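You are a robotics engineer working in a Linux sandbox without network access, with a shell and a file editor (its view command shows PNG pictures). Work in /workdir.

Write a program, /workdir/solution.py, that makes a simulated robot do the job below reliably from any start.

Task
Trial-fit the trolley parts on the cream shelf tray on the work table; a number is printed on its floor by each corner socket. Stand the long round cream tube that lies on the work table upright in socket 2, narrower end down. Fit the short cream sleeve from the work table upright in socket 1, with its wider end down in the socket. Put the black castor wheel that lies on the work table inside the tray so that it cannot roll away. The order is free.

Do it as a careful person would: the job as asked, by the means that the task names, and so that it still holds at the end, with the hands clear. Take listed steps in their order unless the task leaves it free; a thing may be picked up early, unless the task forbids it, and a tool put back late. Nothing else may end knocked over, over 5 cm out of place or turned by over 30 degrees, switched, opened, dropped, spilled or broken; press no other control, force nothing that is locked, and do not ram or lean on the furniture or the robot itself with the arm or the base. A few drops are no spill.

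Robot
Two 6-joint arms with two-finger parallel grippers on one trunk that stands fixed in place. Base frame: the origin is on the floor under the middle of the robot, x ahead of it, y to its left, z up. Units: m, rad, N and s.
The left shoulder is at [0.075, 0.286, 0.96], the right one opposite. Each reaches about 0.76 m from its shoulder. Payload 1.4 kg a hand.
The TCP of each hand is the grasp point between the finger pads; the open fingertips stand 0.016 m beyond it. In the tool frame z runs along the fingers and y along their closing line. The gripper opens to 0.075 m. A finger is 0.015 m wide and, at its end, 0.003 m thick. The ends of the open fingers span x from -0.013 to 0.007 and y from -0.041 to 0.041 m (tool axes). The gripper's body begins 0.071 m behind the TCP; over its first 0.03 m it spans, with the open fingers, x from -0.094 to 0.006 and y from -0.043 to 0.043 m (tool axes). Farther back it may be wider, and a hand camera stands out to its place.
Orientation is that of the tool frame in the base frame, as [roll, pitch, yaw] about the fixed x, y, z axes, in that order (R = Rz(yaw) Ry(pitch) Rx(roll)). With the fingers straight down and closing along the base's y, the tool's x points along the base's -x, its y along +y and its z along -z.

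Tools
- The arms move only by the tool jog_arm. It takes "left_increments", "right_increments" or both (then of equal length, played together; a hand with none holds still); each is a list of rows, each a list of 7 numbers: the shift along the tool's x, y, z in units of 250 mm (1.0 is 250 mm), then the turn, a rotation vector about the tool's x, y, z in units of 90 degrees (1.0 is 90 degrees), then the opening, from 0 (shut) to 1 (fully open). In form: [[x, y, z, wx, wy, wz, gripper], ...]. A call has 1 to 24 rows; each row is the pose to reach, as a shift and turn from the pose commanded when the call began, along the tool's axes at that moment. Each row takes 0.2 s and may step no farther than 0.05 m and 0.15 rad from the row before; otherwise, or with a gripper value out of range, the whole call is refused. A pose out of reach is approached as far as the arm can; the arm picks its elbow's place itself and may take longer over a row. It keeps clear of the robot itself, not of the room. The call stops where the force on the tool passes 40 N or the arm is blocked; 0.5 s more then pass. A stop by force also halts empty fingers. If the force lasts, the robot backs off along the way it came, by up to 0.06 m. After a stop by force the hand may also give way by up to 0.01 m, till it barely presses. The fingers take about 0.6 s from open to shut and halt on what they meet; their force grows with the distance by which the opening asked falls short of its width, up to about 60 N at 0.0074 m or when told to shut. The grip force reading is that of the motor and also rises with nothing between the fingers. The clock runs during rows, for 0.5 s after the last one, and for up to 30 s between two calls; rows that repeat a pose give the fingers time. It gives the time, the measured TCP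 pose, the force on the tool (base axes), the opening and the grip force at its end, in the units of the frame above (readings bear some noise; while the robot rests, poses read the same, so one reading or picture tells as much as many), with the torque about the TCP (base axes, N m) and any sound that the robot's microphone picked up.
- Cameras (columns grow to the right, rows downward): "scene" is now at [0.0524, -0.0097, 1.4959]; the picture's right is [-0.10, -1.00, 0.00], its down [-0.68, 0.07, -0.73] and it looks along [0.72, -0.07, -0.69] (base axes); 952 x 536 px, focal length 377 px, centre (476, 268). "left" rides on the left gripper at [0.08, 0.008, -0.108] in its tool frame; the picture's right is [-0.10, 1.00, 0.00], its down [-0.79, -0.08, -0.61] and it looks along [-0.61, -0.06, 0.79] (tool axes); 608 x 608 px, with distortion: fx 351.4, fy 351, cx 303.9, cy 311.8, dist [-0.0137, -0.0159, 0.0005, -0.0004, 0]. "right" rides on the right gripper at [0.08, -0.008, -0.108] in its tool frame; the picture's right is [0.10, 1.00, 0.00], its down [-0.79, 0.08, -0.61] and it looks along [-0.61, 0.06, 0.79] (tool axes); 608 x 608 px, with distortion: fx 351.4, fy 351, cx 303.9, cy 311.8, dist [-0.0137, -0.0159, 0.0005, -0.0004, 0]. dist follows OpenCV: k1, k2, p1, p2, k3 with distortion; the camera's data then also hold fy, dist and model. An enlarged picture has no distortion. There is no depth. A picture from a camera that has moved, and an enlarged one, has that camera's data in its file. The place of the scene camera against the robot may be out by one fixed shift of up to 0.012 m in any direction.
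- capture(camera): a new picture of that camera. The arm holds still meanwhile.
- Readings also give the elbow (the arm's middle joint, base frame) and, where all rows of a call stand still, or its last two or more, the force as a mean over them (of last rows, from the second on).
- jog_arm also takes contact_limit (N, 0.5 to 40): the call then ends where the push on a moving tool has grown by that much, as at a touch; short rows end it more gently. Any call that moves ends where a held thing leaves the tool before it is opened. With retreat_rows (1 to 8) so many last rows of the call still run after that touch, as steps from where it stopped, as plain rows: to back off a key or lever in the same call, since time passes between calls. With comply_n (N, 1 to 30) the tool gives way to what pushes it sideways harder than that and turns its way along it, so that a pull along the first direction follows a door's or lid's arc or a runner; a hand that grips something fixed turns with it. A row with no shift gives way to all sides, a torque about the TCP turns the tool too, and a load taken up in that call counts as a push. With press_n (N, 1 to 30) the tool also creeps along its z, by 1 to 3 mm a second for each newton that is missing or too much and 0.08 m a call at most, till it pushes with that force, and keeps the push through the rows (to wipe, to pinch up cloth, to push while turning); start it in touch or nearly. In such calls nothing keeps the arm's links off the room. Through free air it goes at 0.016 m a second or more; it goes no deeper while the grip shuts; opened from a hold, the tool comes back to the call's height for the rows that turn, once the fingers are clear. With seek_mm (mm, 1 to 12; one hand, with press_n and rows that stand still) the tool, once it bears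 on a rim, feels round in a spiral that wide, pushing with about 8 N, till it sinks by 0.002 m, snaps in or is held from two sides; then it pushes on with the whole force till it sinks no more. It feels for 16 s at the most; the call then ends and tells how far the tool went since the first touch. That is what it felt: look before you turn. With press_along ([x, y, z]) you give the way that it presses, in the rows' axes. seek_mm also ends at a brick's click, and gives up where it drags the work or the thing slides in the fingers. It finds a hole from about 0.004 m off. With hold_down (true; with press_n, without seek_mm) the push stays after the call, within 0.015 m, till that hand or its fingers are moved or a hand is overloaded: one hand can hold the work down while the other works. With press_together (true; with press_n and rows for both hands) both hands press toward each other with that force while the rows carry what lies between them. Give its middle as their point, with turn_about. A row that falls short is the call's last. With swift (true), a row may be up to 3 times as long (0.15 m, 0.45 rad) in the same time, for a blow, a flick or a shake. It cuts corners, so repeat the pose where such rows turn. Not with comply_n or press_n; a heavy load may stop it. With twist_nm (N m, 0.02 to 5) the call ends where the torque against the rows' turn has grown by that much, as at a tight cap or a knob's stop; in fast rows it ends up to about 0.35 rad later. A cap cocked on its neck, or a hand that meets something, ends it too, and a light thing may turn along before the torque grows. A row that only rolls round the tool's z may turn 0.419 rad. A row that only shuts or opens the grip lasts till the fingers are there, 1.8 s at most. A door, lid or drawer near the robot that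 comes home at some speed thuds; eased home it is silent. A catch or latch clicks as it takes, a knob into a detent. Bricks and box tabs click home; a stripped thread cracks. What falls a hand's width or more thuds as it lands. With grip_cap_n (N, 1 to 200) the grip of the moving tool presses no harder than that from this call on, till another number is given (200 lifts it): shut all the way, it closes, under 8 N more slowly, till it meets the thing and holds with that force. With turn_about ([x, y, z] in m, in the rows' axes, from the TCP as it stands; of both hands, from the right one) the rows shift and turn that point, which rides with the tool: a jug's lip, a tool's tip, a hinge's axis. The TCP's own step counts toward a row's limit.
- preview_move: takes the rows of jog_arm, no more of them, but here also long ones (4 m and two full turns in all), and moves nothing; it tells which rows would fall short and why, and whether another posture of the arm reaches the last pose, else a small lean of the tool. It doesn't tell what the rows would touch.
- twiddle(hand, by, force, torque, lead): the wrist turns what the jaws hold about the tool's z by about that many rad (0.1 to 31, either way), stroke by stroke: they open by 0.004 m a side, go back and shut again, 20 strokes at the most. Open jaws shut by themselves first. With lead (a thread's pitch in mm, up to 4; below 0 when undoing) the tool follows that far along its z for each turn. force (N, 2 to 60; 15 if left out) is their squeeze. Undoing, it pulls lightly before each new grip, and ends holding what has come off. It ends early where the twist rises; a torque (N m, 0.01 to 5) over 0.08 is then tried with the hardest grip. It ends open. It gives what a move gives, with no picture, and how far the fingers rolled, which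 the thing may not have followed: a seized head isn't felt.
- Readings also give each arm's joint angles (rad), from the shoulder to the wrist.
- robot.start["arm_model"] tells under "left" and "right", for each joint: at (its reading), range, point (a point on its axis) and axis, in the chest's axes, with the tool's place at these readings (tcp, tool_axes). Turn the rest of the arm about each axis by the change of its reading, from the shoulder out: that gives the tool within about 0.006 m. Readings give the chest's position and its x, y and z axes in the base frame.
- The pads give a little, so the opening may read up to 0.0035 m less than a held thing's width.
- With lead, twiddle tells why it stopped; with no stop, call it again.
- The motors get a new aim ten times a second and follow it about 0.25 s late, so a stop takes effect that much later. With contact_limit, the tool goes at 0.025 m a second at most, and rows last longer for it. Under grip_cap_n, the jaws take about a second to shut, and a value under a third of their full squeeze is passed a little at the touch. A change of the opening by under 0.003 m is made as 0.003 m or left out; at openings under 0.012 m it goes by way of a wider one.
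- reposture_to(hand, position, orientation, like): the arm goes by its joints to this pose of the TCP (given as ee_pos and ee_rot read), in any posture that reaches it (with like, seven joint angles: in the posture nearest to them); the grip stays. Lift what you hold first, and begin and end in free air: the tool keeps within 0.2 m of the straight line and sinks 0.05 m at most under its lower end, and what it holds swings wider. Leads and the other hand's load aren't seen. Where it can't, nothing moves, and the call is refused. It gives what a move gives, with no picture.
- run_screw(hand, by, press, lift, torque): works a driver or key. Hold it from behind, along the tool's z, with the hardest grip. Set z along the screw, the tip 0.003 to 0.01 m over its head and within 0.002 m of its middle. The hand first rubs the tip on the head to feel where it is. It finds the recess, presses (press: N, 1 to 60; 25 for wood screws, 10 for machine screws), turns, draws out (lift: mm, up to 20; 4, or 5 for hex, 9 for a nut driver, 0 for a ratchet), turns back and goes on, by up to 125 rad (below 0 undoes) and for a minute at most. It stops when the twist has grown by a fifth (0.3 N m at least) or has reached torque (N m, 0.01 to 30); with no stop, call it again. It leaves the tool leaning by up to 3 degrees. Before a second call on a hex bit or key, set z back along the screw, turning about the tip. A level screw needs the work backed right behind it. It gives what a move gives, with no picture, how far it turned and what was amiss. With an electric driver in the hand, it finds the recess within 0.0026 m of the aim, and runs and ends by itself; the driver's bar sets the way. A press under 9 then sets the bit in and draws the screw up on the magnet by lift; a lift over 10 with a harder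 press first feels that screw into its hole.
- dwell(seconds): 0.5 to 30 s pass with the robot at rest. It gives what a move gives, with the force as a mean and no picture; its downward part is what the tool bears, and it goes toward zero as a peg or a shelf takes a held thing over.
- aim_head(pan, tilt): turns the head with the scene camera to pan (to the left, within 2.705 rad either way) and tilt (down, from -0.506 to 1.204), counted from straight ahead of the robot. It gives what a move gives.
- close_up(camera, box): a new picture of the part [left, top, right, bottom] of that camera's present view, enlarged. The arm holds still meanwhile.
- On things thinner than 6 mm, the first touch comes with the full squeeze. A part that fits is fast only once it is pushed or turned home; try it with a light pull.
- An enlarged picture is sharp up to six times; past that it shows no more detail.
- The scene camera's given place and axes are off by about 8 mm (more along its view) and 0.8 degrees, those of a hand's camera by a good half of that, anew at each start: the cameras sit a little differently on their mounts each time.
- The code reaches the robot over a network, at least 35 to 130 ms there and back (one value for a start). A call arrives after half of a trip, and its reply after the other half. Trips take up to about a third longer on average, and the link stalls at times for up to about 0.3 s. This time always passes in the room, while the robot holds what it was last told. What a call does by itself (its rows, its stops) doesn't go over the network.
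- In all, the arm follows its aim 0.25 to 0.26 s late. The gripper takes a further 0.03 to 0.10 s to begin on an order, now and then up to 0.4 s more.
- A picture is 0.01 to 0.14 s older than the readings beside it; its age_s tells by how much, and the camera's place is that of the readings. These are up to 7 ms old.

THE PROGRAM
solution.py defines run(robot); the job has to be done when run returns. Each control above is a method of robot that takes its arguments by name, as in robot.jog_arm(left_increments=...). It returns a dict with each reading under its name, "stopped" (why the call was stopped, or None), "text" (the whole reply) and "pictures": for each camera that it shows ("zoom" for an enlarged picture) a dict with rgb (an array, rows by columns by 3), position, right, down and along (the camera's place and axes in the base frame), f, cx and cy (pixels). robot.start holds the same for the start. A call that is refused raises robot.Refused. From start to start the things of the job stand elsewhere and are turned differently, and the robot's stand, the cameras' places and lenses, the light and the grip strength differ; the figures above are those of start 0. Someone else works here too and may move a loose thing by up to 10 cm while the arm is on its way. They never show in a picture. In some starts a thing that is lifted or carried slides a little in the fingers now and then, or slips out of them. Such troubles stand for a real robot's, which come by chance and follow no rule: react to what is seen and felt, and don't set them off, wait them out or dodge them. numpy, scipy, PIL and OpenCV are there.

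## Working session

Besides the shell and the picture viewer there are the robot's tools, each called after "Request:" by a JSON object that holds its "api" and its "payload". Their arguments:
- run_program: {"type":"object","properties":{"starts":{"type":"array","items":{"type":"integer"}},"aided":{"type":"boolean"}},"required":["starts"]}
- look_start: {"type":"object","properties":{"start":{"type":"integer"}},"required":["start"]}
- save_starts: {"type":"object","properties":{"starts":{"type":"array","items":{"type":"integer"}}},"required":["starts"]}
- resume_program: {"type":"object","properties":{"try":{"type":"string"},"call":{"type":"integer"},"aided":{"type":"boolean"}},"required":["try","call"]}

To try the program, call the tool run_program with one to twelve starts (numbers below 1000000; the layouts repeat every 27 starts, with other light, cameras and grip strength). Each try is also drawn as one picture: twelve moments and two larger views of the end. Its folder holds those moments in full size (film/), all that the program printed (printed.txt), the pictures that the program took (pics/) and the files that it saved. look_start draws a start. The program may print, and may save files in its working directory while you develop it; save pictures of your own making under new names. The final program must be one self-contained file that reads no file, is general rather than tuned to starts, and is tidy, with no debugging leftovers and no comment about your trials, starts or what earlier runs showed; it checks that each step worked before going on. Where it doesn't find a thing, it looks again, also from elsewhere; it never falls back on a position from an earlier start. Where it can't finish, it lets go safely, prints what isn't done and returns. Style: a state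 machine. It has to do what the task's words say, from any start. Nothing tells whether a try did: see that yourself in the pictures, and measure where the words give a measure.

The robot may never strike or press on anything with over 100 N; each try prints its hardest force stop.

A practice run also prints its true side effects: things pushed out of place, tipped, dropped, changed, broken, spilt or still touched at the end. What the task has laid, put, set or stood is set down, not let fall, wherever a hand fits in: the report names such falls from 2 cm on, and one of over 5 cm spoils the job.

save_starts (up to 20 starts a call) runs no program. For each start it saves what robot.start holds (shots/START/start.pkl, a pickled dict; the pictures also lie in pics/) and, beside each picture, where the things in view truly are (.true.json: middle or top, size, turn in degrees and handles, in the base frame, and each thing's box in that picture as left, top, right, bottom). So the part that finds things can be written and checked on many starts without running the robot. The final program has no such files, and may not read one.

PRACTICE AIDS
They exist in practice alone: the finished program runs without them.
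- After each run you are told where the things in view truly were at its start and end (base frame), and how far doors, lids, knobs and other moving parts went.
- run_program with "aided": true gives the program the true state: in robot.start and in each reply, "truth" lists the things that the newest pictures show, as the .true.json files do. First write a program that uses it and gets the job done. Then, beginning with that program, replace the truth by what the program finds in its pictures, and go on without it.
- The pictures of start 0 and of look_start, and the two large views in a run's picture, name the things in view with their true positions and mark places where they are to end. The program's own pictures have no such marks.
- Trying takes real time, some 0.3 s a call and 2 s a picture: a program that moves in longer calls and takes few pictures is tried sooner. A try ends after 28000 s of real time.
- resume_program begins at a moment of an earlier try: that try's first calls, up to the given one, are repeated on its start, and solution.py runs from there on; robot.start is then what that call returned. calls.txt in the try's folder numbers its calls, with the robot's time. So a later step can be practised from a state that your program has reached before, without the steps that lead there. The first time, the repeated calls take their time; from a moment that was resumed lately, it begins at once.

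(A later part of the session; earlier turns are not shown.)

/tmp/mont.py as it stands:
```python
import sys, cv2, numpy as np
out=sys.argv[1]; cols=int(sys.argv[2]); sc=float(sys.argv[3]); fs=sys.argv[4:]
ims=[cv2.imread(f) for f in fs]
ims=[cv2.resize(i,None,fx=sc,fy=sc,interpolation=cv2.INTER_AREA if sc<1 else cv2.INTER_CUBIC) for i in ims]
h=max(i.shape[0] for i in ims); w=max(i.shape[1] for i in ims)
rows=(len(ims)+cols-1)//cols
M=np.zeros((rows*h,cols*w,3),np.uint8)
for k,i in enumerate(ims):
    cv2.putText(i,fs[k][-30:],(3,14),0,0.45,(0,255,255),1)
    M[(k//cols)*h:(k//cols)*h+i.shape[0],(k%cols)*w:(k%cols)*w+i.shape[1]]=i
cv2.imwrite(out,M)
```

```bash
cd /workdir; cat dev/src/40_kinematics.py; cat dev/devtail.py
```

```text
# ---------------------------------------------------------------- the arms' geometry

SHOULDER, UPPER_ARM, FOREARM, FOREARM_BEND, WRIST = 0.02, 0.264, 0.2523, 0.2402, 0.074
WRIST_TO_TCP = np.array([0.044, 0.0, 0.1663])
JOINT_LOW = np.array([-2.583, -1.536, 0.035, -1.536, 0.035, -2.059])
JOINT_HIGH = np.array([3.019, 2.059, 3.054, 1.536, 3.107, 2.059])
JOINT_PACE = np.array([17.0, 17.0, 12.0, 8.0, 8.0, 8.0])  # rows for each radian
JOINT_STIFFNESS = np.array([80.0, 80.0, 80.0, 10.0, 10.0, 10.0])  # N m for each radian
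HAND_CAMERA = np.array([0.08, 0.0, -0.108])
FULL_GAP = 0.075
STAND_MARGIN = 0.02
# Balls (x, y, z, radius) in the tool frame that cover one finger, from its inner face, and the rest of the hand.
FINGER_BALLS = np.array([[3, 1, 12, 4], [-7, 1, 12, 4], [0, 3, -4, 5], [-15, 2, -4, 4], [-2, 6, -22, 7],
                         [-27, 3, -22, 5], [-5, 11, -42, 11], [-40, 6, -42, 7], [-8, 11, -64, 13],
                         [-58, 8, -64, 10]]) / 1000
HAND_BALLS = np.array([[-12, -27, -89, 18], [-12, 27, -89, 18], [-76, -27, -89, 18], [-76, 0, -89, 18],
                       [-76, 27, -89, 18], [-87, -36, -78, 10], [-87, 0, -78, 10], [-87, 36, -78, 10],
                       [-44, 0, -112, 41], [-44, 0, -166, 45], [45, 0, -128, 10], [89, 0, -120, 24]]) / 1000


def hand_balls(gap):
    fingers = FINGER_BALLS + [0, gap / 2, 0, 0]
    return np.vstack([fingers, fingers * [1, -1, 1, 1], HAND_BALLS])


def placed(points, origins, rotations):
    """Points (n, 3) of a frame, for many places of that frame."""
    return points @ np.swapaxes(rotations, -1, -2) + origins[..., None, :]


def pointing(heading, tilt):
    """Tool axes with the fingers leaning from straight down toward `heading`, and a level closing line."""
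    return leaning(heading, np.pi - tilt)


class Linkage:
    """Forward and inverse kinematics of one arm, for many poses at once."""

    def __init__(self, name, side):
        self.name, self.side = name, side
        self.base = np.array([0.06, -0.3 * side, 0.96])

    def perch(self, swing):
        """A pose above the table, with the arm drawn in and swung outward by `swing`."""
        heading = -swing * self.side
        return pose(self.base + turn_about(2, heading) @ [0.24, 0, 0.06], pointing(heading, 0.1))

    def forward(self, joints):
        """TCP, tool axes, and points along the forearm."""
        swing, shoulder, elbow, pitch, yaw, roll = np.moveaxis(joints, -1, 0)
        heading = self.side * swing
        hand = leaning(heading, shoulder + elbow + pitch)
        at_elbow = (self.base + SHOULDER * turn_about(2, heading)[..., 0]
                    + UPPER_ARM * leaning(heading, shoulder)[..., 2])
        forearm = FOREARM * leaning(heading, shoulder + elbow - FOREARM_BEND)[..., 2]
        axes = hand @ turn_about(0, self.side * (yaw - np.pi / 2)) @ turn_about(2, self.side * roll)
        tcp = at_elbow + forearm + WRIST * hand[..., 2] + axes @ WRIST_TO_TCP
        return tcp, axes, at_elbow[..., None, :] + np.linspace(0, 1, 5)[:, None] * forearm[..., None, :]

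    def poses(self, way):
        return [pose(*frame) for frame in zip(*self.forward(way)[:2])]

    def solve(self, tcp, axes):
        """Joint angles, and the slack in metres that the reach and the joints' ranges leave."""
        x, y, z = np.moveaxis(tcp - axes @ WRIST_TO_TCP - self.base, -1, 0)
        heading = np.arctan2(y, x)
        c, s = np.cos(heading)[..., None], np.sin(heading)[..., None]
        outward, across = c * axes[..., 0, :] + s * axes[..., 1, :], c * axes[..., 1, :] - s * axes[..., 0, :]
        pitch = np.arctan2(outward[..., 2], axes[..., 2, 2]) % (2 * np.pi)
        yaw, roll = -np.arcsin(np.clip(across[..., 2], -1, 1)), np.arctan2(across[..., 0], across[..., 1])
        out, up = np.hypot(x, y) - SHOULDER - WRIST * np.sin(pitch), z - WRIST * np.cos(pitch)
        stretch = (out ** 2 + up ** 2 - UPPER_ARM ** 2 - FOREARM ** 2) / (2 * UPPER_ARM * FOREARM)
        bend = np.arccos(np.clip(stretch, -1, 1))
        shoulder = np.arctan2(out, up) - np.arctan2(FOREARM * np.sin(bend), UPPER_ARM + FOREARM * np.cos(bend))
        elbow = bend + FOREARM_BEND
        joints = np.stack([self.side * heading, shoulder, elbow, pitch - shoulder - elbow,
                           np.pi / 2 + self.side * yaw, self.side * roll], -1)
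        in_range = np.minimum(joints - JOINT_LOW, JOINT_HIGH - joints).min(-1)
        limits = [UPPER_ARM + FOREARM - np.hypot(out, up), 0.12 * in_range, 0.12 * (1.15 - np.abs(yaw))]
        return joints, np.min(limits, 0)


LINKAGES = (Linkage("left", -1), Linkage("right", 1))


def room_around(points, obstacles, margin=STAND_MARGIN):
    """Distance to the obstacles and to the robot's stand, with a margin around its beam."""
    x, y, z = np.moveaxis(points, -1, 0)
    shoulders = slab_distance(np.hypot(x - 0.06, np.abs(y) - 0.3) - 0.06, np.abs(z - 0.94) - 0.08)
    column = np.hypot(x + 0.05, y) - 0.1
    stand = [BEAM.distance(points) - margin, shoulders, column]
    return np.min(stand + [body.clearance(points) for body in obstacles], 0)


def hand_room(tcp, axes, gap, obstacles):
    """Least clearance of the hand. The fingertips may come closer to the ground and the beam than the rest."""
    balls = hand_balls(gap)
    points = placed(balls[:, :3], tcp, axes)
    leeway = np.where(balls[:, 2] > -0.01, 0.012, 0.0)
    ground = ground_under(obstacles[0], points)
    raised = np.maximum(points, (ground + 0.02)[..., None] * UP + [-9, -9, 0])
    walls = room_around(raised, obstacles, STAND_MARGIN - leeway)
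    return (np.minimum(points[..., 2] - ground + leeway, walls) - balls[:, 3]).min(-1)


def arm_room(linkage, joints, gap, obstacles, held):
    """Least clearance of the hand, the forearm and the load in each posture. A load bulges sideways, not downward."""
    tcp, axes, forearm = linkage.forward(joints)
    least = np.minimum(hand_room(tcp, axes, gap, obstacles), room_around(forearm, obstacles).min(-1) - 0.045)
    if not held:
        return least
    load = placed(held.world(held.shape.spine), tcp, axes) + held.shape.bulge * UP
    to_arm = norm(load[..., None, :] - forearm[..., None, :, :]).min(-1) - 0.03
    around = np.min([room_around(load, obstacles), load[..., 2] - TABLE, to_arm], 0)
    return np.minimum(least, around.min(-1) - held.shape.radius - held.shape.bulge)


def route(linkage, start, end, gap, obstacles, held=None):
    """Tool poses along a way through joint space that keeps the arm and its load clear, or None."""
    def variants(here, other):
        own = linkage.solve(here.origin, here.rotation)[0]
        yield own
        for rise, draw_in in ((0.025, 0), (0.06, 0), (0.12, 0), (0.08, 0.1), (0.2, 0.1)):
            origin = here.origin + rise * UP - draw_in * unit((here.origin - linkage.base) * FLAT)
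            joints, slack = linkage.solve(origin, here.rotation)
            if slack > 0.005:
                yield joints
        yield np.append(own[0], linkage.solve(other.origin, other.rotation)[0][1:])

    def room(joints):
        return arm_room(linkage, joints, gap, obstacles, held).min()

    starts, ends = list(variants(start, end)), list(variants(end, start))
    wanted = min(0.035, 0.9 * room(np.array([starts[0], ends[0]])) - 0.002)
    ways = []
    for a, b in itertools.product(starts, ends):
        stops = [starts[0], a, b, ends[0]]
        legs = [np.linspace(p, q, int(np.ceil(np.abs(q - p) @ JOINT_PACE)) + 1)[1:] for p, q in zip(stops, stops[1:])]
        ways.append(np.vstack([*legs, ends[0]]))
    ways.sort(key=len)
    best, best_room = None, min(0.005, wanted - 0.005)
    for way in ways:
        least = room(way)
        if least > best_room:
            best, best_room = way, least
        if least >= wanted:
            break
    return None if best is None else linkage.poses(best)




import time as _time, os as _os, traceback as _tb
_T={'truth':{}, 'n':0, 'calls':0,'t':0}
def mm(v): return (np.asarray(v)*1000).round(1).tolist()
def deg(v): return np.degrees(v).round(1).tolist()
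def log(*a,lvl=1):
    with open('log.txt','a') as f: print(f"[{_T['calls']}]"+('' if lvl==1 else '.'),*a,file=f)
def true_of(shape):
    t=_T['truth'].get({CASTOR:'castor wheel',SLEEVE:'short sleeve',POST:'trolley post'}[shape],{})
    return t.get('pivot',t.get('centre')),t.get('tilt',t.get('axis'))
def true_depth(shape):
    c,t=true_of(shape)
    return c and (round((RIM-c[2]+(0.17 if shape is POST else 0.0265))*1000,1),t,_T['truth'].get('shelf tray socket number %d'%SOCKET_NUMBER[shape],{}).get('top'))
def snap(view,bodies,blockers=()):
    im=cv2.resize(view.rgb[...,::-1].astype(np.uint8),None,fx=1.5,fy=1.5,interpolation=cv2.INTER_CUBIC)
    for b in bodies:
        if b:
            for p in visible_edges(view,b,blockers)[1]:
                cv2.circle(im,tuple(int(v) for v in np.round(((p+.5)*1.5-.5)*8)),6,(0,0,255),-1,cv2.LINE_AA,3)
    _os.makedirs('snap',exist_ok=True); _T['n']+=1
    cv2.imwrite(f"snap/{_T['calls']:03d}_{_T['n']%10}.jpg",im)
def report(job):
    sc=job.scene; T=_T['truth']
    log('tray',mm(sc.tray.origin),round(np.degrees(np.arctan2(sc.tray.rotation[1,0],sc.tray.rotation[0,0])),1),round(sc.tray.quality,2),sc.corners,"from home",mm(sc.tray.origin-job.tray_home.origin),deg(job.tray_home.turn_to(sc.tray)[2]),'true',T.get('shelf tray',{}).get('top'))
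    for sh,nm in ((CASTOR,'castor wheel'),(SLEEVE,'short sleeve'),(POST,'trolley post')):
        b=sc.parts.get(sh); t=T.get(nm,{})
        if not b: log('  ',nm,'NOT FOUND',t); continue
        c=b.world(sh.spine).mean(0); tc=t.get('pivot',t.get('centre'))
        log('  ',nm,mm(c),'q',round(b.quality,2),'lean',deg(b.lean),'head',deg(b.heading),'err',tc and mm(c-tc),t.get('tilt'),'DONE' if job.is_done(sh) else '', mm(b.origin-sc.socket(SOCKET_NUMBER[sh]).origin) if sh is not CASTOR else '')
class _R:
    def __init__(s,r): s._r=r; s.start=r.start; s.Refused=r.Refused
    def __getattr__(s,n):
        f=getattr(s._r,n)
        def g(**k):
            r=f(**k); _T['calls']+=1
            for t in r.get('truth',[]) or []: _T['truth'][t['name']]=t
            if r.get('stopped'): log('TEXT',r['stopped'])
            return r
        return g
_run=run
def run(robot):
    try: _run(_R(robot))
    except Exception: print(_tb.format_exc()[-900:])
def _dump(view,close,near,held,truth):
    import pickle
    f=lambda v:dict(rgb=v.rgb.astype(np.uint8),position=v.eye,right=v.axes[0],down=v.axes[1],along=v.axes[2],f=v.focal[0],fy=v.focal[1],cx=v.centre[0]+.5,cy=v.centre[1]+.5,dist=v.dist,gap=v.gap)
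    pickle.dump(dict(view=f(view),close=f(close),near=(near.origin,near.rotation,near.shape.corners[0]),held=(held.origin,held.rotation,held.shape.name),truth=truth),open(f"depth_{_T['calls']}.pkl",'wb'))
```

Request:
{"api": "resume_program", "payload": {"try": "042_start1025", "call": 61, "aided": true}}

```text
start 1025: the program ran to its end; ended at 629 s after 308 calls; force stops 0; side effects: none; picture: runs/047_start1025/film.png
truly, at the start (base frame, m): trolley post middle [0.452, -0.271, 0.777], turned -124.0 degrees; castor middle [0.296, -0.285, 0.768], turned 140.0 degrees; shelf tray top [0.518, 0.098, 0.771], turned 78.0 degrees; short sleeve middle [0.243, 0.399, 0.787], turned 135.0 degrees; shelf tray socket number 1 top [0.728, -0.116, 0.785], turned 78.0 degrees; castor wheel middle [0.273, -0.302, 0.799], turned to 57.9 degrees (shut 0.0, open 360.0); castor swivel middle [0.274, -0.3, 0.784], turned to -8.3 degrees (shut 0.0, open 360.0); castor wheel middle [0.263, -0.309, 0.778], turned to 58.6 degrees (shut 0.0, open 360.0); shelf tray middle [0.518, 0.098, 0.783], turned 78.0 degrees
truly, at the end (base frame, m): trolley post middle [0.781, 0.226, 0.955], turned -44.0 degrees; shelf tray socket number 2 top [0.781, 0.226, 0.785], turned 85.0 degrees; castor middle [0.38, 0.113, 0.792], turned -133.0 degrees; shelf tray top [0.517, 0.084, 0.771], turned 85.0 degrees; short sleeve middle [0.752, -0.103, 0.811], turned -153.0 degrees; shelf tray socket number 1 top [0.752, -0.103, 0.785], turned 85.0 degrees
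truly, parts that move: castor wheel turns from 0 (shut) to 360 (open) degrees: 57.9 at the start, 57.9 to 58.6 on the way, 58.6 at the end; castor swivel turns from 0 (shut) to 360 (open) degrees: -8.3 at the start, -9.2 to -8.3 on the way, -9.2 at the end; castor wheel turns from 0 (shut) to 360 (open) degrees: 59.3 at the start, 59.3 to 64 on the way, 64 at the end; castor wheel turns from 0 (shut) to 360 (open) degrees: 14.7 at the start, 14.7 to 56.4 on the way, 56.4 at the end; castor wheel turns from 0 (shut) to 360 (open) degrees: 14.7 at the start, 14.7 to 56.4 on the way, 56.4 at the end; castor wheel turns from 0 (shut) to 360 (open) degrees: 14.7 at the start, 14.7 to 56.4 on the way, 56.4 at the end; castor wheel turns from 0 (shut) to 360 (open) degrees: 14.8 at the start, 14.8 to 56.4 on the way, 56.4 at the end; castor wheel turns from 0 (shut) to 360 (open) degrees: 14.8 at the start, 14.8 to 56.4 on the way, 56.4 at the end
pick: the short sleeve isn't where it was seen
All three parts are in place.
```

```bash
cd /workdir; grep -v '^\[[0-9]*\]\. ' runs/047_start1025/log.txt | cut -c1-200 | head -90
```

```text
[0] calib left ([-0.5, -4.0, -1.4], 0.92)
[0] calib right ([2.6, 2.3, -6.1], 0.92)
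[0] == SURVEY
[21] tray [506.9, 94.3, 805.0] 78.3 0.87 {1: 0, 2: 1, 3: 2, 4: 3} from home [0.0, 0.0, 0.0] 0.0 true [0.518, 0.098, 0.771]
[21]    castor wheel [362.3, 71.9, 794.5] q 0.75 lean 0.6 head 62.1 err None None  
[21]    short sleeve [187.6, 330.6, 785.4] q 0.66 lean 0.4 head 50.9 err [-12.4, -4.4, -1.6] 0  [-530.7, 448.5, -46.6]
[21]    trolley post [442.5, -274.6, 777.2] q 0.81 lean 90.2 head -33.7 err [-9.5, -3.6, 0.2] 90  [-484.1, -385.3, -27.1]
[21] == CHOOSE
[21] move castor wheel PICK left [0.   0.   0.26 0.   1.  ] [390.0, 105.0, 792.0] [0.3, -0.5, -62.1] False
[21] == PICK
[25]   sight Wheel (0.71, [-11.4, 12.4, -0.7], [-4.0, -2.1, 1.0])
[25]   off 0.08 [-9.3, 14.1, 2.8] [-0.2, 0.3, -0.1]
[27]   sight Wheel (0.76, [2.6, 0.5, -1.8], [-2.8, -2.1, 0.8])
[27]   off 0.08 [2.2, 2.3, -3.1] [0.2, 0.1, 0.2]
[29]   sight Wheel (0.74, [0.0, -3.2, 0.0], [-2.2, -2.2, 0.6])
[29]   off 0.035 [1.7, -7.6, 2.7] [0.4, 0.5, 0.6]
[31]   sight Wheel (0.77, [-0.7, -0.3, 0.3], [-2.3, -2.4, 0.6])
[31]   off 0.035 [0.1, 1.1, -1.5] [-0.3, -0.5, 0.0]
[33]   sight Wheel (0.8, [0.8, -1.9, 0.4], [-2.0, -2.0, 0.6])
[33]   off 0.0 [-1.2, -0.8, 2.2] [0.2, 0.0, -0.3]
[35] == SET_DOWN
[37]   above [5.5, -3.9, 26.7] [0.4, 0.1, 0.5]
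[44]   down [6.2, -3.4, -1.1] [-2.2, 1.0, 2.4]
[44] == RELEASE
[45]   release castor wheel ([0.397, 0.106, 0.792], [-0.01, 0.0, 1.0])
[47]   released ([0.397, 0.106, 0.792], [0.0, 0.0, 1.0])
[48] == SURVEY
[61] tray [506.9, 94.3, 805.0] 78.3 0.87 {1: 0, 2: 1, 3: 2, 4: 3} from home [-0.0, 0.0, 0.0] 0.0 true [0.518, 0.098, 0.771]
[61]    castor wheel [386.3, 103.6, 794.6] q 0.71 lean 0.6 head 115.1 err [-10.7, -2.4, 2.6] None DONE 
[61]    short sleeve [187.6, 330.7, 785.3] q 0.65 lean 0.4 head 49.7 err [-12.4, -4.3, -1.7] 0  [-530.7, 448.6, -46.7]
[61]    trolley post [442.6, -274.6, 777.2] q 0.81 lean 90.2 head -33.7 err [-9.4, -3.6, 0.2] 90  [-484.0, -385.3, -27.1]
[61] == CHOOSE
[61] move short sleeve PICK left [ 0.05  0.01 -0.52  0.6   0.  ] [355.0, 210.0, 770.5] [0.2, -0.4, -49.7] False
[61] == PICK
[64]   sight Round (0.76, [-17.1, 7.3, 6.3], [-1.8, -2.7, -1.1])
[64]   off 0.08 [-11.0, 0.2, 9.2] [1.4, -2.2, -0.8]
[66]   sight Round (0.72, [0.1, 0.8, -1.4], [0.1, -0.1, 0.1])
[66]   off 0.08 [-0.0, 0.8, -1.9] [0.1, -0.4, 0.4]
[68]   sight Round (0.66, [-1.2, -1.2, 1.4], [3.2, -0.4, 1.9])
[68]   off 0.035 [-0.5, 4.9, 2.3] [-3.8, -0.6, 0.1]
[70]   sight Round (0.66, [-3.9, -7.8, -6.7], [5.5, -4.3, 3.1])
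[70]   off 0.0 [-1.3, -3.2, -4.2] [-6.7, -4.7, 0.3]
[73]   sight Round (0.61, [0.4, -3.7, -5.5], [3.3, -3.0, 1.9])
[73] TROUBLE the short sleeve isn't where it was seen
[73] == RECOVER
[76] == SURVEY
[88] tray [506.9, 94.3, 805.0] 78.3 0.88 {1: 0, 2: 1, 3: 2, 4: 3} from home [-0.0, 0.0, 0.0] -0.0 true [0.518, 0.098, 0.771]
[88]    castor wheel [387.0, 103.7, 793.3] q 0.71 lean 0.6 head 115.7 err [-10.0, -2.3, 1.3] None DONE 
[88]    short sleeve [187.7, 330.9, 784.7] q 0.66 lean 0.4 head 53.3 err [-12.3, -4.1, -2.3] 0  [-530.5, 448.8, -47.3]
[88]    trolley post [442.4, -274.5, 777.4] q 0.82 lean 90.3 head -33.7 err [-9.6, -3.5, 0.4] 90  [-484.1, -385.2, -26.8]
[88] == CHOOSE
[88] move short sleeve PICK left [ 0.05  0.01 -0.52  0.6   0.  ] [355.0, 210.0, 770.5] [0.2, -0.4, -53.3] False
[88] == PICK
[92]   sight Round (0.79, [-10.0, 8.7, -2.3], [-0.6, -1.9, -0.3])
[92]   off 0.08 [-8.3, 5.4, -0.0] [-0.2, -1.8, -1.4]
[94]   sight Round (0.88, [0.3, 1.0, -0.4], [-0.5, -0.5, -0.3])
[94]   off 0.035 [0.8, 0.1, 0.4] [0.3, -0.9, 0.6]
[96]   sight Round (0.84, [-0.0, -0.3, 0.4], [0.0, 0.3, 0.0])
[96]   off 0.0 [0.9, 0.1, 0.7] [-0.0, 0.3, 0.4]
[100]   held (0.82, [-22.7, -0.2, 50.7], [0.3, 0.5, 0.2]) 0.0252
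[100] == SET_DOWN
[103]   held (0.64, [-22.3, -0.2, 48.6], [0.2, -0.6, 0.1]) 0.0252
[104]   above [5.5, 0.5, 22.9] [-2.0, -0.2, 1.3]
[110]   down [8.0, -4.8, 2.3] [2.4, 1.0, 0.1]
[110] == RELEASE
[111]   release short sleeve ([0.367, 0.205, 0.799], 3)
[113]   released ([0.366, 0.204, 0.798], 0)
[114] == SURVEY
[127] tray [506.9, 94.3, 805.0] 78.3 0.87 {1: 0, 2: 1, 3: 2, 4: 3} from home [-0.0, -0.0, 0.0] 0.0 true [0.518, 0.098, 0.771]
[127]    castor wheel [387.3, 103.5, 792.6] q 0.72 lean 0.6 head 116.6 err [-9.7, -2.5, 0.6] None DONE 
[127]    short sleeve [355.2, 200.2, 796.7] q 0.58 lean 0.1 head -12.7 err [-10.8, -3.8, -1.3] 0  [-363.0, 318.3, -35.3]
[127]    trolley post [442.5, -274.6, 777.2] q 0.81 lean 90.3 head -33.7 err [-9.5, -3.6, 0.2] 90  [-484.0, -385.2, -27.1]
[127] == CHOOSE
[127] move short sleeve PICK right [0.05 0.01 0.94 0.2  1.  ] [718.2, -118.1, 785.0] [-0.0, -0.1, 12.7] True
[127] == PICK
[132]   sight Round (0.71, [-24.8, 0.5, 10.5], [1.1, -1.1, -1.5])
[132]   off 0.08 [-17.1, 5.4, 11.5] [-0.2, -2.0, 0.6]
[134]   sight Round (0.65, [0.6, 0.4, 0.2], [-0.0, 1.3, 0.1])
[134]   off 0.08 [-6.3, 0.2, 2.0] [-1.5, 0.3, -0.1]
[136]   sight Round (0.7, [1.9, 1.0, -1.9], [-0.4, -1.5, 0.5])
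[136]   off 0.035 [5.1, 0.4, -2.7] [1.7, 0.2, -0.2]
[138]   sight Round (0.65, [0.1, 0.5, -2.5], [-0.5, -4.3, 0.8])
[138]   off 0.0 [0.3, 0.5, -4.9] [5.2, -0.9, 0.0]
[141]   sight Round (0.66, [-2.4, -3.2, 0.5], [0.5, -1.2, -0.7])
[141]   off 0.0 [-3.3, -4.4, -1.4] [0.6, -1.3, -0.0]
[143]   sight Round (0.77, [-0.6, -0.3, 0.6], [-0.0, 0.2, 0.0])
[143]   off 0.0 [-0.9, -0.3, 0.8] [-0.2, -0.3, 0.0]
[146]   held (0.79, [41.1, -0.2, 32.2], [0.1, 2.8, -0.2]) 0.025
[146] == CARRY_TO_SOCKET
[146]   hold [52.2, 18.9] [-4.2, -1.1, 32.0]
```

View /workdir/runs/047_start1025/film.png

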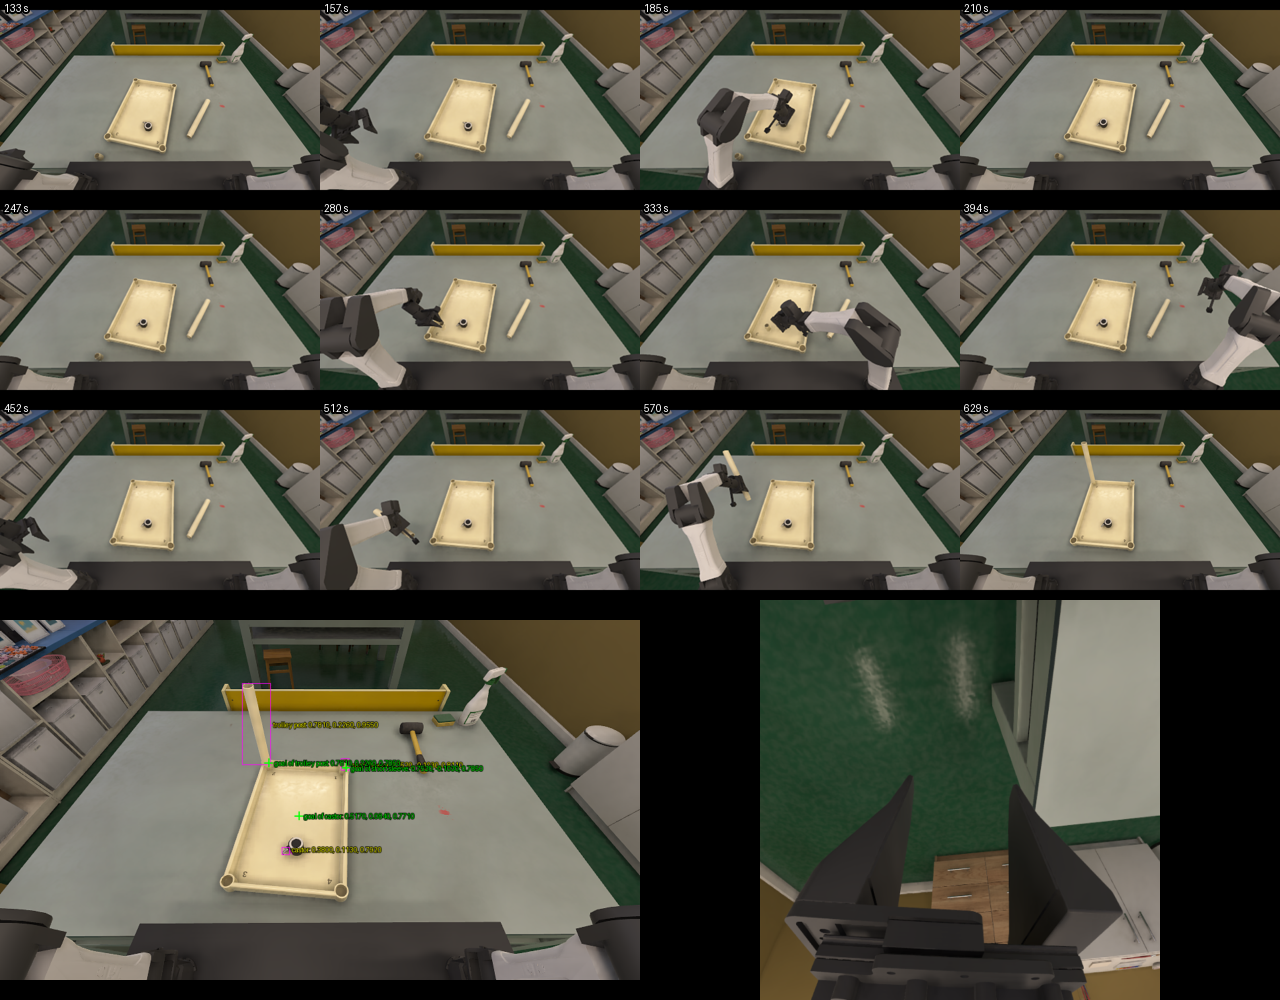

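```bash
cd /workdir; ls runs/047_start1025/snap | head -30; python /tmp/mont.py /tmp/m.png 3 0.55 runs/047_start1025/snap/{064,066,068,070,073,094}_*.jpg
```

```text
025_1.jpg
027_2.jpg
029_3.jpg
031_4.jpg
033_5.jpg
064_6.jpg
066_7.jpg
068_8.jpg
070_9.jpg
073_0.jpg
092_1.jpg
094_2.jpg
096_3.jpg
100_4.jpg
103_5.jpg
132_6.jpg
134_7.jpg
136_8.jpg
138_9.jpg
141_0.jpg
143_1.jpg
146_2.jpg
151_3.jpg
151_4.jpg
154_5.jpg
154_6.jpg
154_7.jpg
157_0.jpg
157_8.jpg
157_9.jpg
```

View /tmp/m.png

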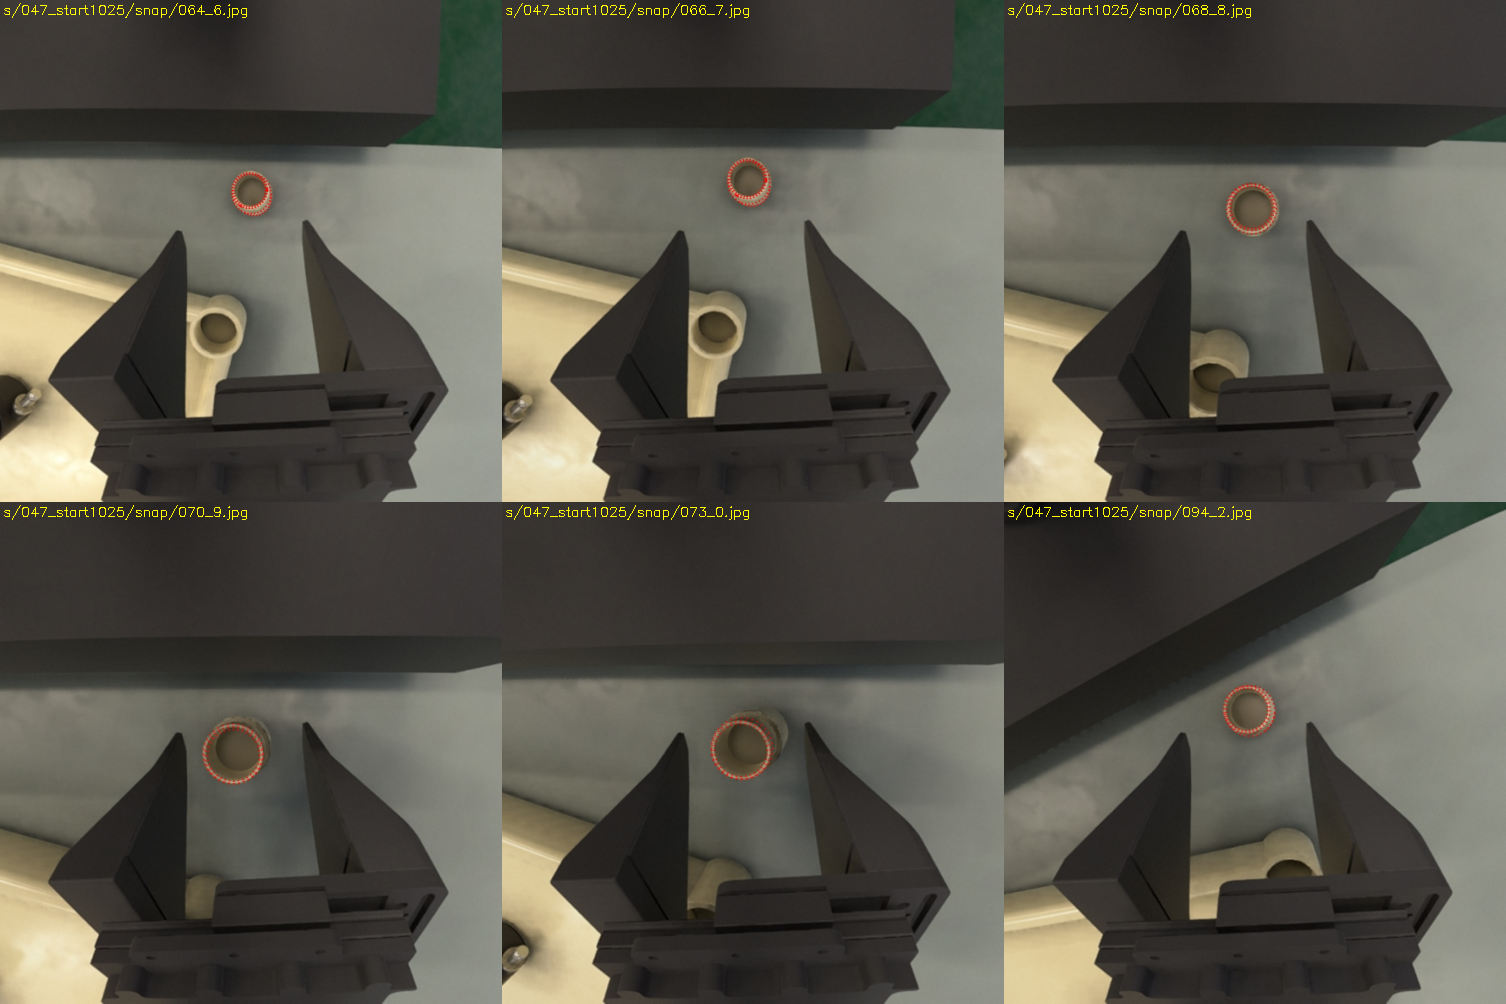

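```bash
cd /workdir/dev; cat src/10_shapes.py | sed -n 1,250p
```

```text
# ---------------------------------------------------------------- shapes of the things

def slab_distance(a, b):
    """Signed distance to a region bounded in two ways, from the signed distances to each bound."""
    return np.hypot(np.maximum(a, 0), np.maximum(b, 0)) + np.minimum(np.maximum(a, b), 0)


def ring_edges(radius, height, polarity, count=36):
    """Points, tangents and polarity on a circle; polarity 1 means darker inside, seen from above."""
    angle = circle(count)
    c, s, zero = np.cos(angle), np.sin(angle), np.zeros(count)
    return np.stack([radius * c, radius * s, zero + height], 1), np.stack([-s, c, zero], 1), zero + polarity


def line_edges(start, end, polarity=0):
    way = np.subtract(end, start)
    count = int(np.clip(norm(way) / 0.0015, 6, 110))
    along = (np.arange(count)[:, None] + 0.5) / count
    return start + along * way, np.tile(unit(way), (count, 1)), np.full(count, polarity)


def side_edges(radius, low, high, eye):
    """The two outlines of a cylinder about z."""
    spread = np.arccos(min(radius / max(np.hypot(eye[0], eye[1]), 1e-6), 1.0))
    sides = [np.arctan2(eye[1], eye[0]) + s * spread for s in (-1, 1)]
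    feet = [np.array([radius * np.cos(a), radius * np.sin(a), 0.0]) for a in sides]
    return [line_edges(foot + (low + 0.0012) * UP, foot + (high - 0.0012) * UP) for foot in feet]


def gather(pieces):
    groups = np.concatenate([np.full(len(piece[0]), i) for i, piece in enumerate(pieces)])
    return (*(np.concatenate(column) for column in zip(*pieces)), groups)


class Shape:
    bulge = 0.0  # how far pieces that the shape leaves out may stand out of it
    faint = 0.04  # the least contrast of its edges
    play = 0.0  # how far its edges may be from where the shape has them

    def distance(self, p):
        """Signed distance from its surface; a shape that is only an outline hides nothing."""
        return np.ones(p.shape[:-1])

    def clearance(self, p):
        """Signed distance from the space that the hand and its load have to stay out of."""
        return self.distance(p) - self.bulge


class Round(Shape):
    """A stack of cylinders (radius, from, to) about z, with circles (radius, height, polarity) that show as edges."""

    def __init__(self, name, barrels, rings=()):
        self.name, self.barrels, self.rings = name, barrels, rings
        self.length = barrels[-1][2]
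        self.radius = max(barrel[0] for barrel in barrels)
        low, high = barrels[0][1] + self.radius, self.length - self.radius
        self.spine = np.linspace(low, max(low, high), 2 + int(self.length / 0.025))[:, None] * UP
        self.skin = np.vstack([ring_edges(radius, height, 0, 16)[0] for radius, low, high in barrels
                               for height in np.linspace(low, high, 2 + int((high - low) / 0.008))])

    def distance(self, p):
        r = np.hypot(p[..., 0], p[..., 1])
        return np.min([slab_distance(r - radius, np.abs(p[..., 2] - (low + high) / 2) - (high - low) / 2)
                       for radius, low, high in self.barrels], 0)

    def edges(self, eye):
        pieces = []
        for radius, height, polarity in self.rings:
            edge_on = polarity and abs(eye[2] - height) < 0.25 * norm(eye[:2])
            pieces.append(ring_edges(radius, height, polarity * np.sign(eye[2] - height), 0 if edge_on else 36))
        for barrel in self.barrels:
            pieces += side_edges(*barrel, eye)
        return gather(pieces)


class Wheel(Round):
    """A black twin wheel about its middle, with a white ring on each face. Its hood and stem are left out."""
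    bulge, faint, play = 0.02, 0.15, 0.001

    def edges(self, eye):
        near = np.sign(eye[2])
        pieces = [ring_edges(self.radius, -near * 0.016, near), *side_edges(self.radius, -0.018, 0.018, eye)]
        if abs(eye[2]) > self.length + 0.15 * norm(eye[:2]):
            pieces += [ring_edges(0.0222, near * 0.0213, -near), ring_edges(0.0155, near * 0.0213, near)]
        else:
            pieces += [ring_edges(self.radius, near * self.length, 0)]
        return gather(pieces)


POST = Round("long tube", ((0.0156, 0, 0.02), (0.0175, 0.02, 0.34)),
             ((0.0156, 0, 0), (0.0138, 0, 1), (0.0175, 0.02, 0), (0.0175, 0.34, 0)))
SLEEVE = Round("short sleeve", ((0.0156, 0.0005, 0.0335), (0.0129, 0.0335, 0.0535)),
               ((0.0156, 0.0005, 0), (0.0156, 0.0335, 0), (0.0129, 0.0535, 0), (0.0117, 0.0535, 1)))
CASTOR = Wheel("castor wheel", ((0.0252, -0.021, 0.021),))
STEM = Round("castor's stem", ((0.0052, 0.031, 0.051),), ((0.0045, 0.052, 0), (0.0075, 0.03, 0)))
STEM_OFFSET = 0.015  # how far the stem's axis passes beside the wheel's
POST_FOOT = (1, 2)  # the groups of edges at the long tube's bore and where it narrows
SOCKET_NUMBER = {SLEEVE: 1, POST: 2}


class Tray(Shape):
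    """The tray about the middle of its rim, or about one socket, whose edges alone are then used."""
    CORNERS = np.array([[-0.165, -0.25, 0], [0.165, -0.25, 0], [0.165, 0.25, 0], [-0.165, 0.25, 0]])
    WALLS = np.linspace(CORNERS, np.roll(CORNERS, 1, 0), 10, endpoint=False).reshape(-1, 3)
    BORE, MOUTH, CHAMFER, BOSS, WALL = 0.0162, 0.0171, 0.0012, 0.021, 0.0083

    def __init__(self, corner=None):
        self.corners = range(4) if corner is None else [corner]
        self.about = np.zeros(3) if corner is None else self.CORNERS[corner]

    def outline(self, p):
        """Level distance from the line through the four sockets, negative inside."""
        beyond = np.abs(p + self.about) - self.CORNERS[2]
        return slab_distance(beyond[..., 0], beyond[..., 1])

    def from_socket(self, p):
        """Level distance from the axis of the nearest socket."""
        return norm((np.abs(p + self.about) - self.CORNERS[2])[..., :2])

    def clearance(self, p):
        z, outline = p[..., 2], self.outline(p)
        wall = np.hypot(outline - self.WALL, np.maximum(z + self.WALL + 0.001, 0)) - self.WALL
        boss = slab_distance(self.from_socket(p) - self.BOSS + 0.001, z + 0.001) - 0.001
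        return np.minimum(np.minimum(wall, boss), slab_distance(outline, z - FLOOR + RIM))

    def distance(self, p):
        z = p[..., 2]
        bore = np.maximum(self.from_socket(p) - self.BORE - np.maximum(z + self.CHAMFER, 0), -SOCKET_DEPTH - z)
        return np.maximum(self.clearance(p), -bore)

    def edges(self, eye):
        pieces = []
        for place in self.CORNERS[self.corners] - self.about:
            own = [ring_edges(self.MOUTH, 0, 1, 48), ring_edges(self.BORE, -self.CHAMFER, 1, 48),
                   ring_edges(0.0207, -0.0004, 0), *side_edges(self.BOSS, -0.03, -0.001, eye - place)]
            pieces += [(points + place, *rest) for points, *rest in own]
        return gather(pieces)


class Wall(Shape):
    """A stretch of the tray's wall along z, by its outer edge, with the darker table on the side of y."""

    def edges(self, eye):
        stops = np.linspace((0, Tray.WALL, -0.07), (0, Tray.WALL, 0.07), 5)
        return gather([line_edges(a, b, -1) for a, b in zip(stops, stops[1:])])


class Beam(Shape):
    """The beam of the robot's stand that bears the arms, in the base frame."""

    def distance(self, p):
        return slab_distance(slab_distance(p[..., 0] - 0.155, np.abs(p[..., 1]) - 0.435), p[..., 2] - 0.865)


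class Fingers(Shape):
    """The two fingers in the tool frame, `gap` apart."""
    OUTLINE = np.array([[-46.2, 0.7, -40.0], [-18.7, 0.7, 2.0], [-5.0, 0.7, 16.9], [6.0, 0.7, 15.6],
                        [6.0, 3.1, 15.0], [6.0, 8.0, -12.0], [6.0, 23.0, -48.0]]) / 1000

    def __init__(self, gap):
        self.outlines = [(self.OUTLINE + [0, gap / 2, 0]) * [1, side, 1] for side in (-1, 1)]

    def edges(self, eye):
        return gather([line_edges(a, b, polarity) for outline, polarity in zip(self.outlines, (1, -1))
                       for a, b in zip(outline, outline[1:])])


@dataclass
class Body:
    """A shape at a place; `support` tells for each group of its edges how well the pictures showed it."""
    shape: object
    origin: np.ndarray
    rotation: np.ndarray
    support: dict = field(default_factory=dict)

    @property
    def axis(self):
        return self.rotation[:, 2]

    @property
    def quality(self):
        """The mean support; one edge alone counts half, since it could be that of anything."""
        return sum(self.support.values()) / max(len(self.support), 2)

    @property
    def lean(self):
        return angle_between(self.axis, UP)

    @property
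    def heading(self):
        return np.arctan2(self.axis[1], self.axis[0])

    def local(self, points):
        return (points - self.origin) @ self.rotation

    def world(self, points):
        return points @ self.rotation.T + self.origin

    def distance(self, points):
        return self.shape.distance(self.local(points))

    def clearance(self, points):
        return self.shape.clearance(self.local(points))

    def moved(self, shift, turn=np.eye(3), about=None):
        about = self.origin if about is None else about
        return Body(self.shape, about + turn @ (self.origin - about) + shift, turn @ self.rotation, self.support)

    def inside(self, frame):
        """This body as seen from the frame of another."""
        return Body(self.shape, frame.local(self.origin), frame.rotation.T @ self.rotation, self.support)

    def carried_by(self, frame):
        """The reverse of `inside`."""
        return Body(self.shape, frame.world(self.origin), frame.rotation @ self.rotation, self.support)

    def turn_to(self, other):
        return turn_vector(other.rotation @ self.rotation.T)

    def toward(self, other, share):
        return self.moved(share * (other.origin - self.origin), turn_by(share * self.turn_to(other)))


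BEAM = Body(Beam(), np.zeros(3), np.eye(3))


def pose(origin, rotation):
    return Body(None, np.array(origin, float), rotation)


def socket_of(tray, corner):
    return Body(Tray(corner), tray.world(Tray.CORNERS[corner]), tray.rotation)


def seated(shape, socket, depth=SOCKET_DEPTH):
    return Body(shape, socket.origin - depth * UP, np.eye(3))


def ground_under(tray, points):
    return np.where(tray.shape.outline(tray.local(points)) < 0, FLOOR, TABLE)


def rest_height(shape, lean):
    """Height of a part's origin over the ground that it rests on, with its axis leaning by `lean`."""
    return max(radius * np.sin(lean) - height * np.cos(lean) for radius, *ends in shape.barrels for height in ends)
```

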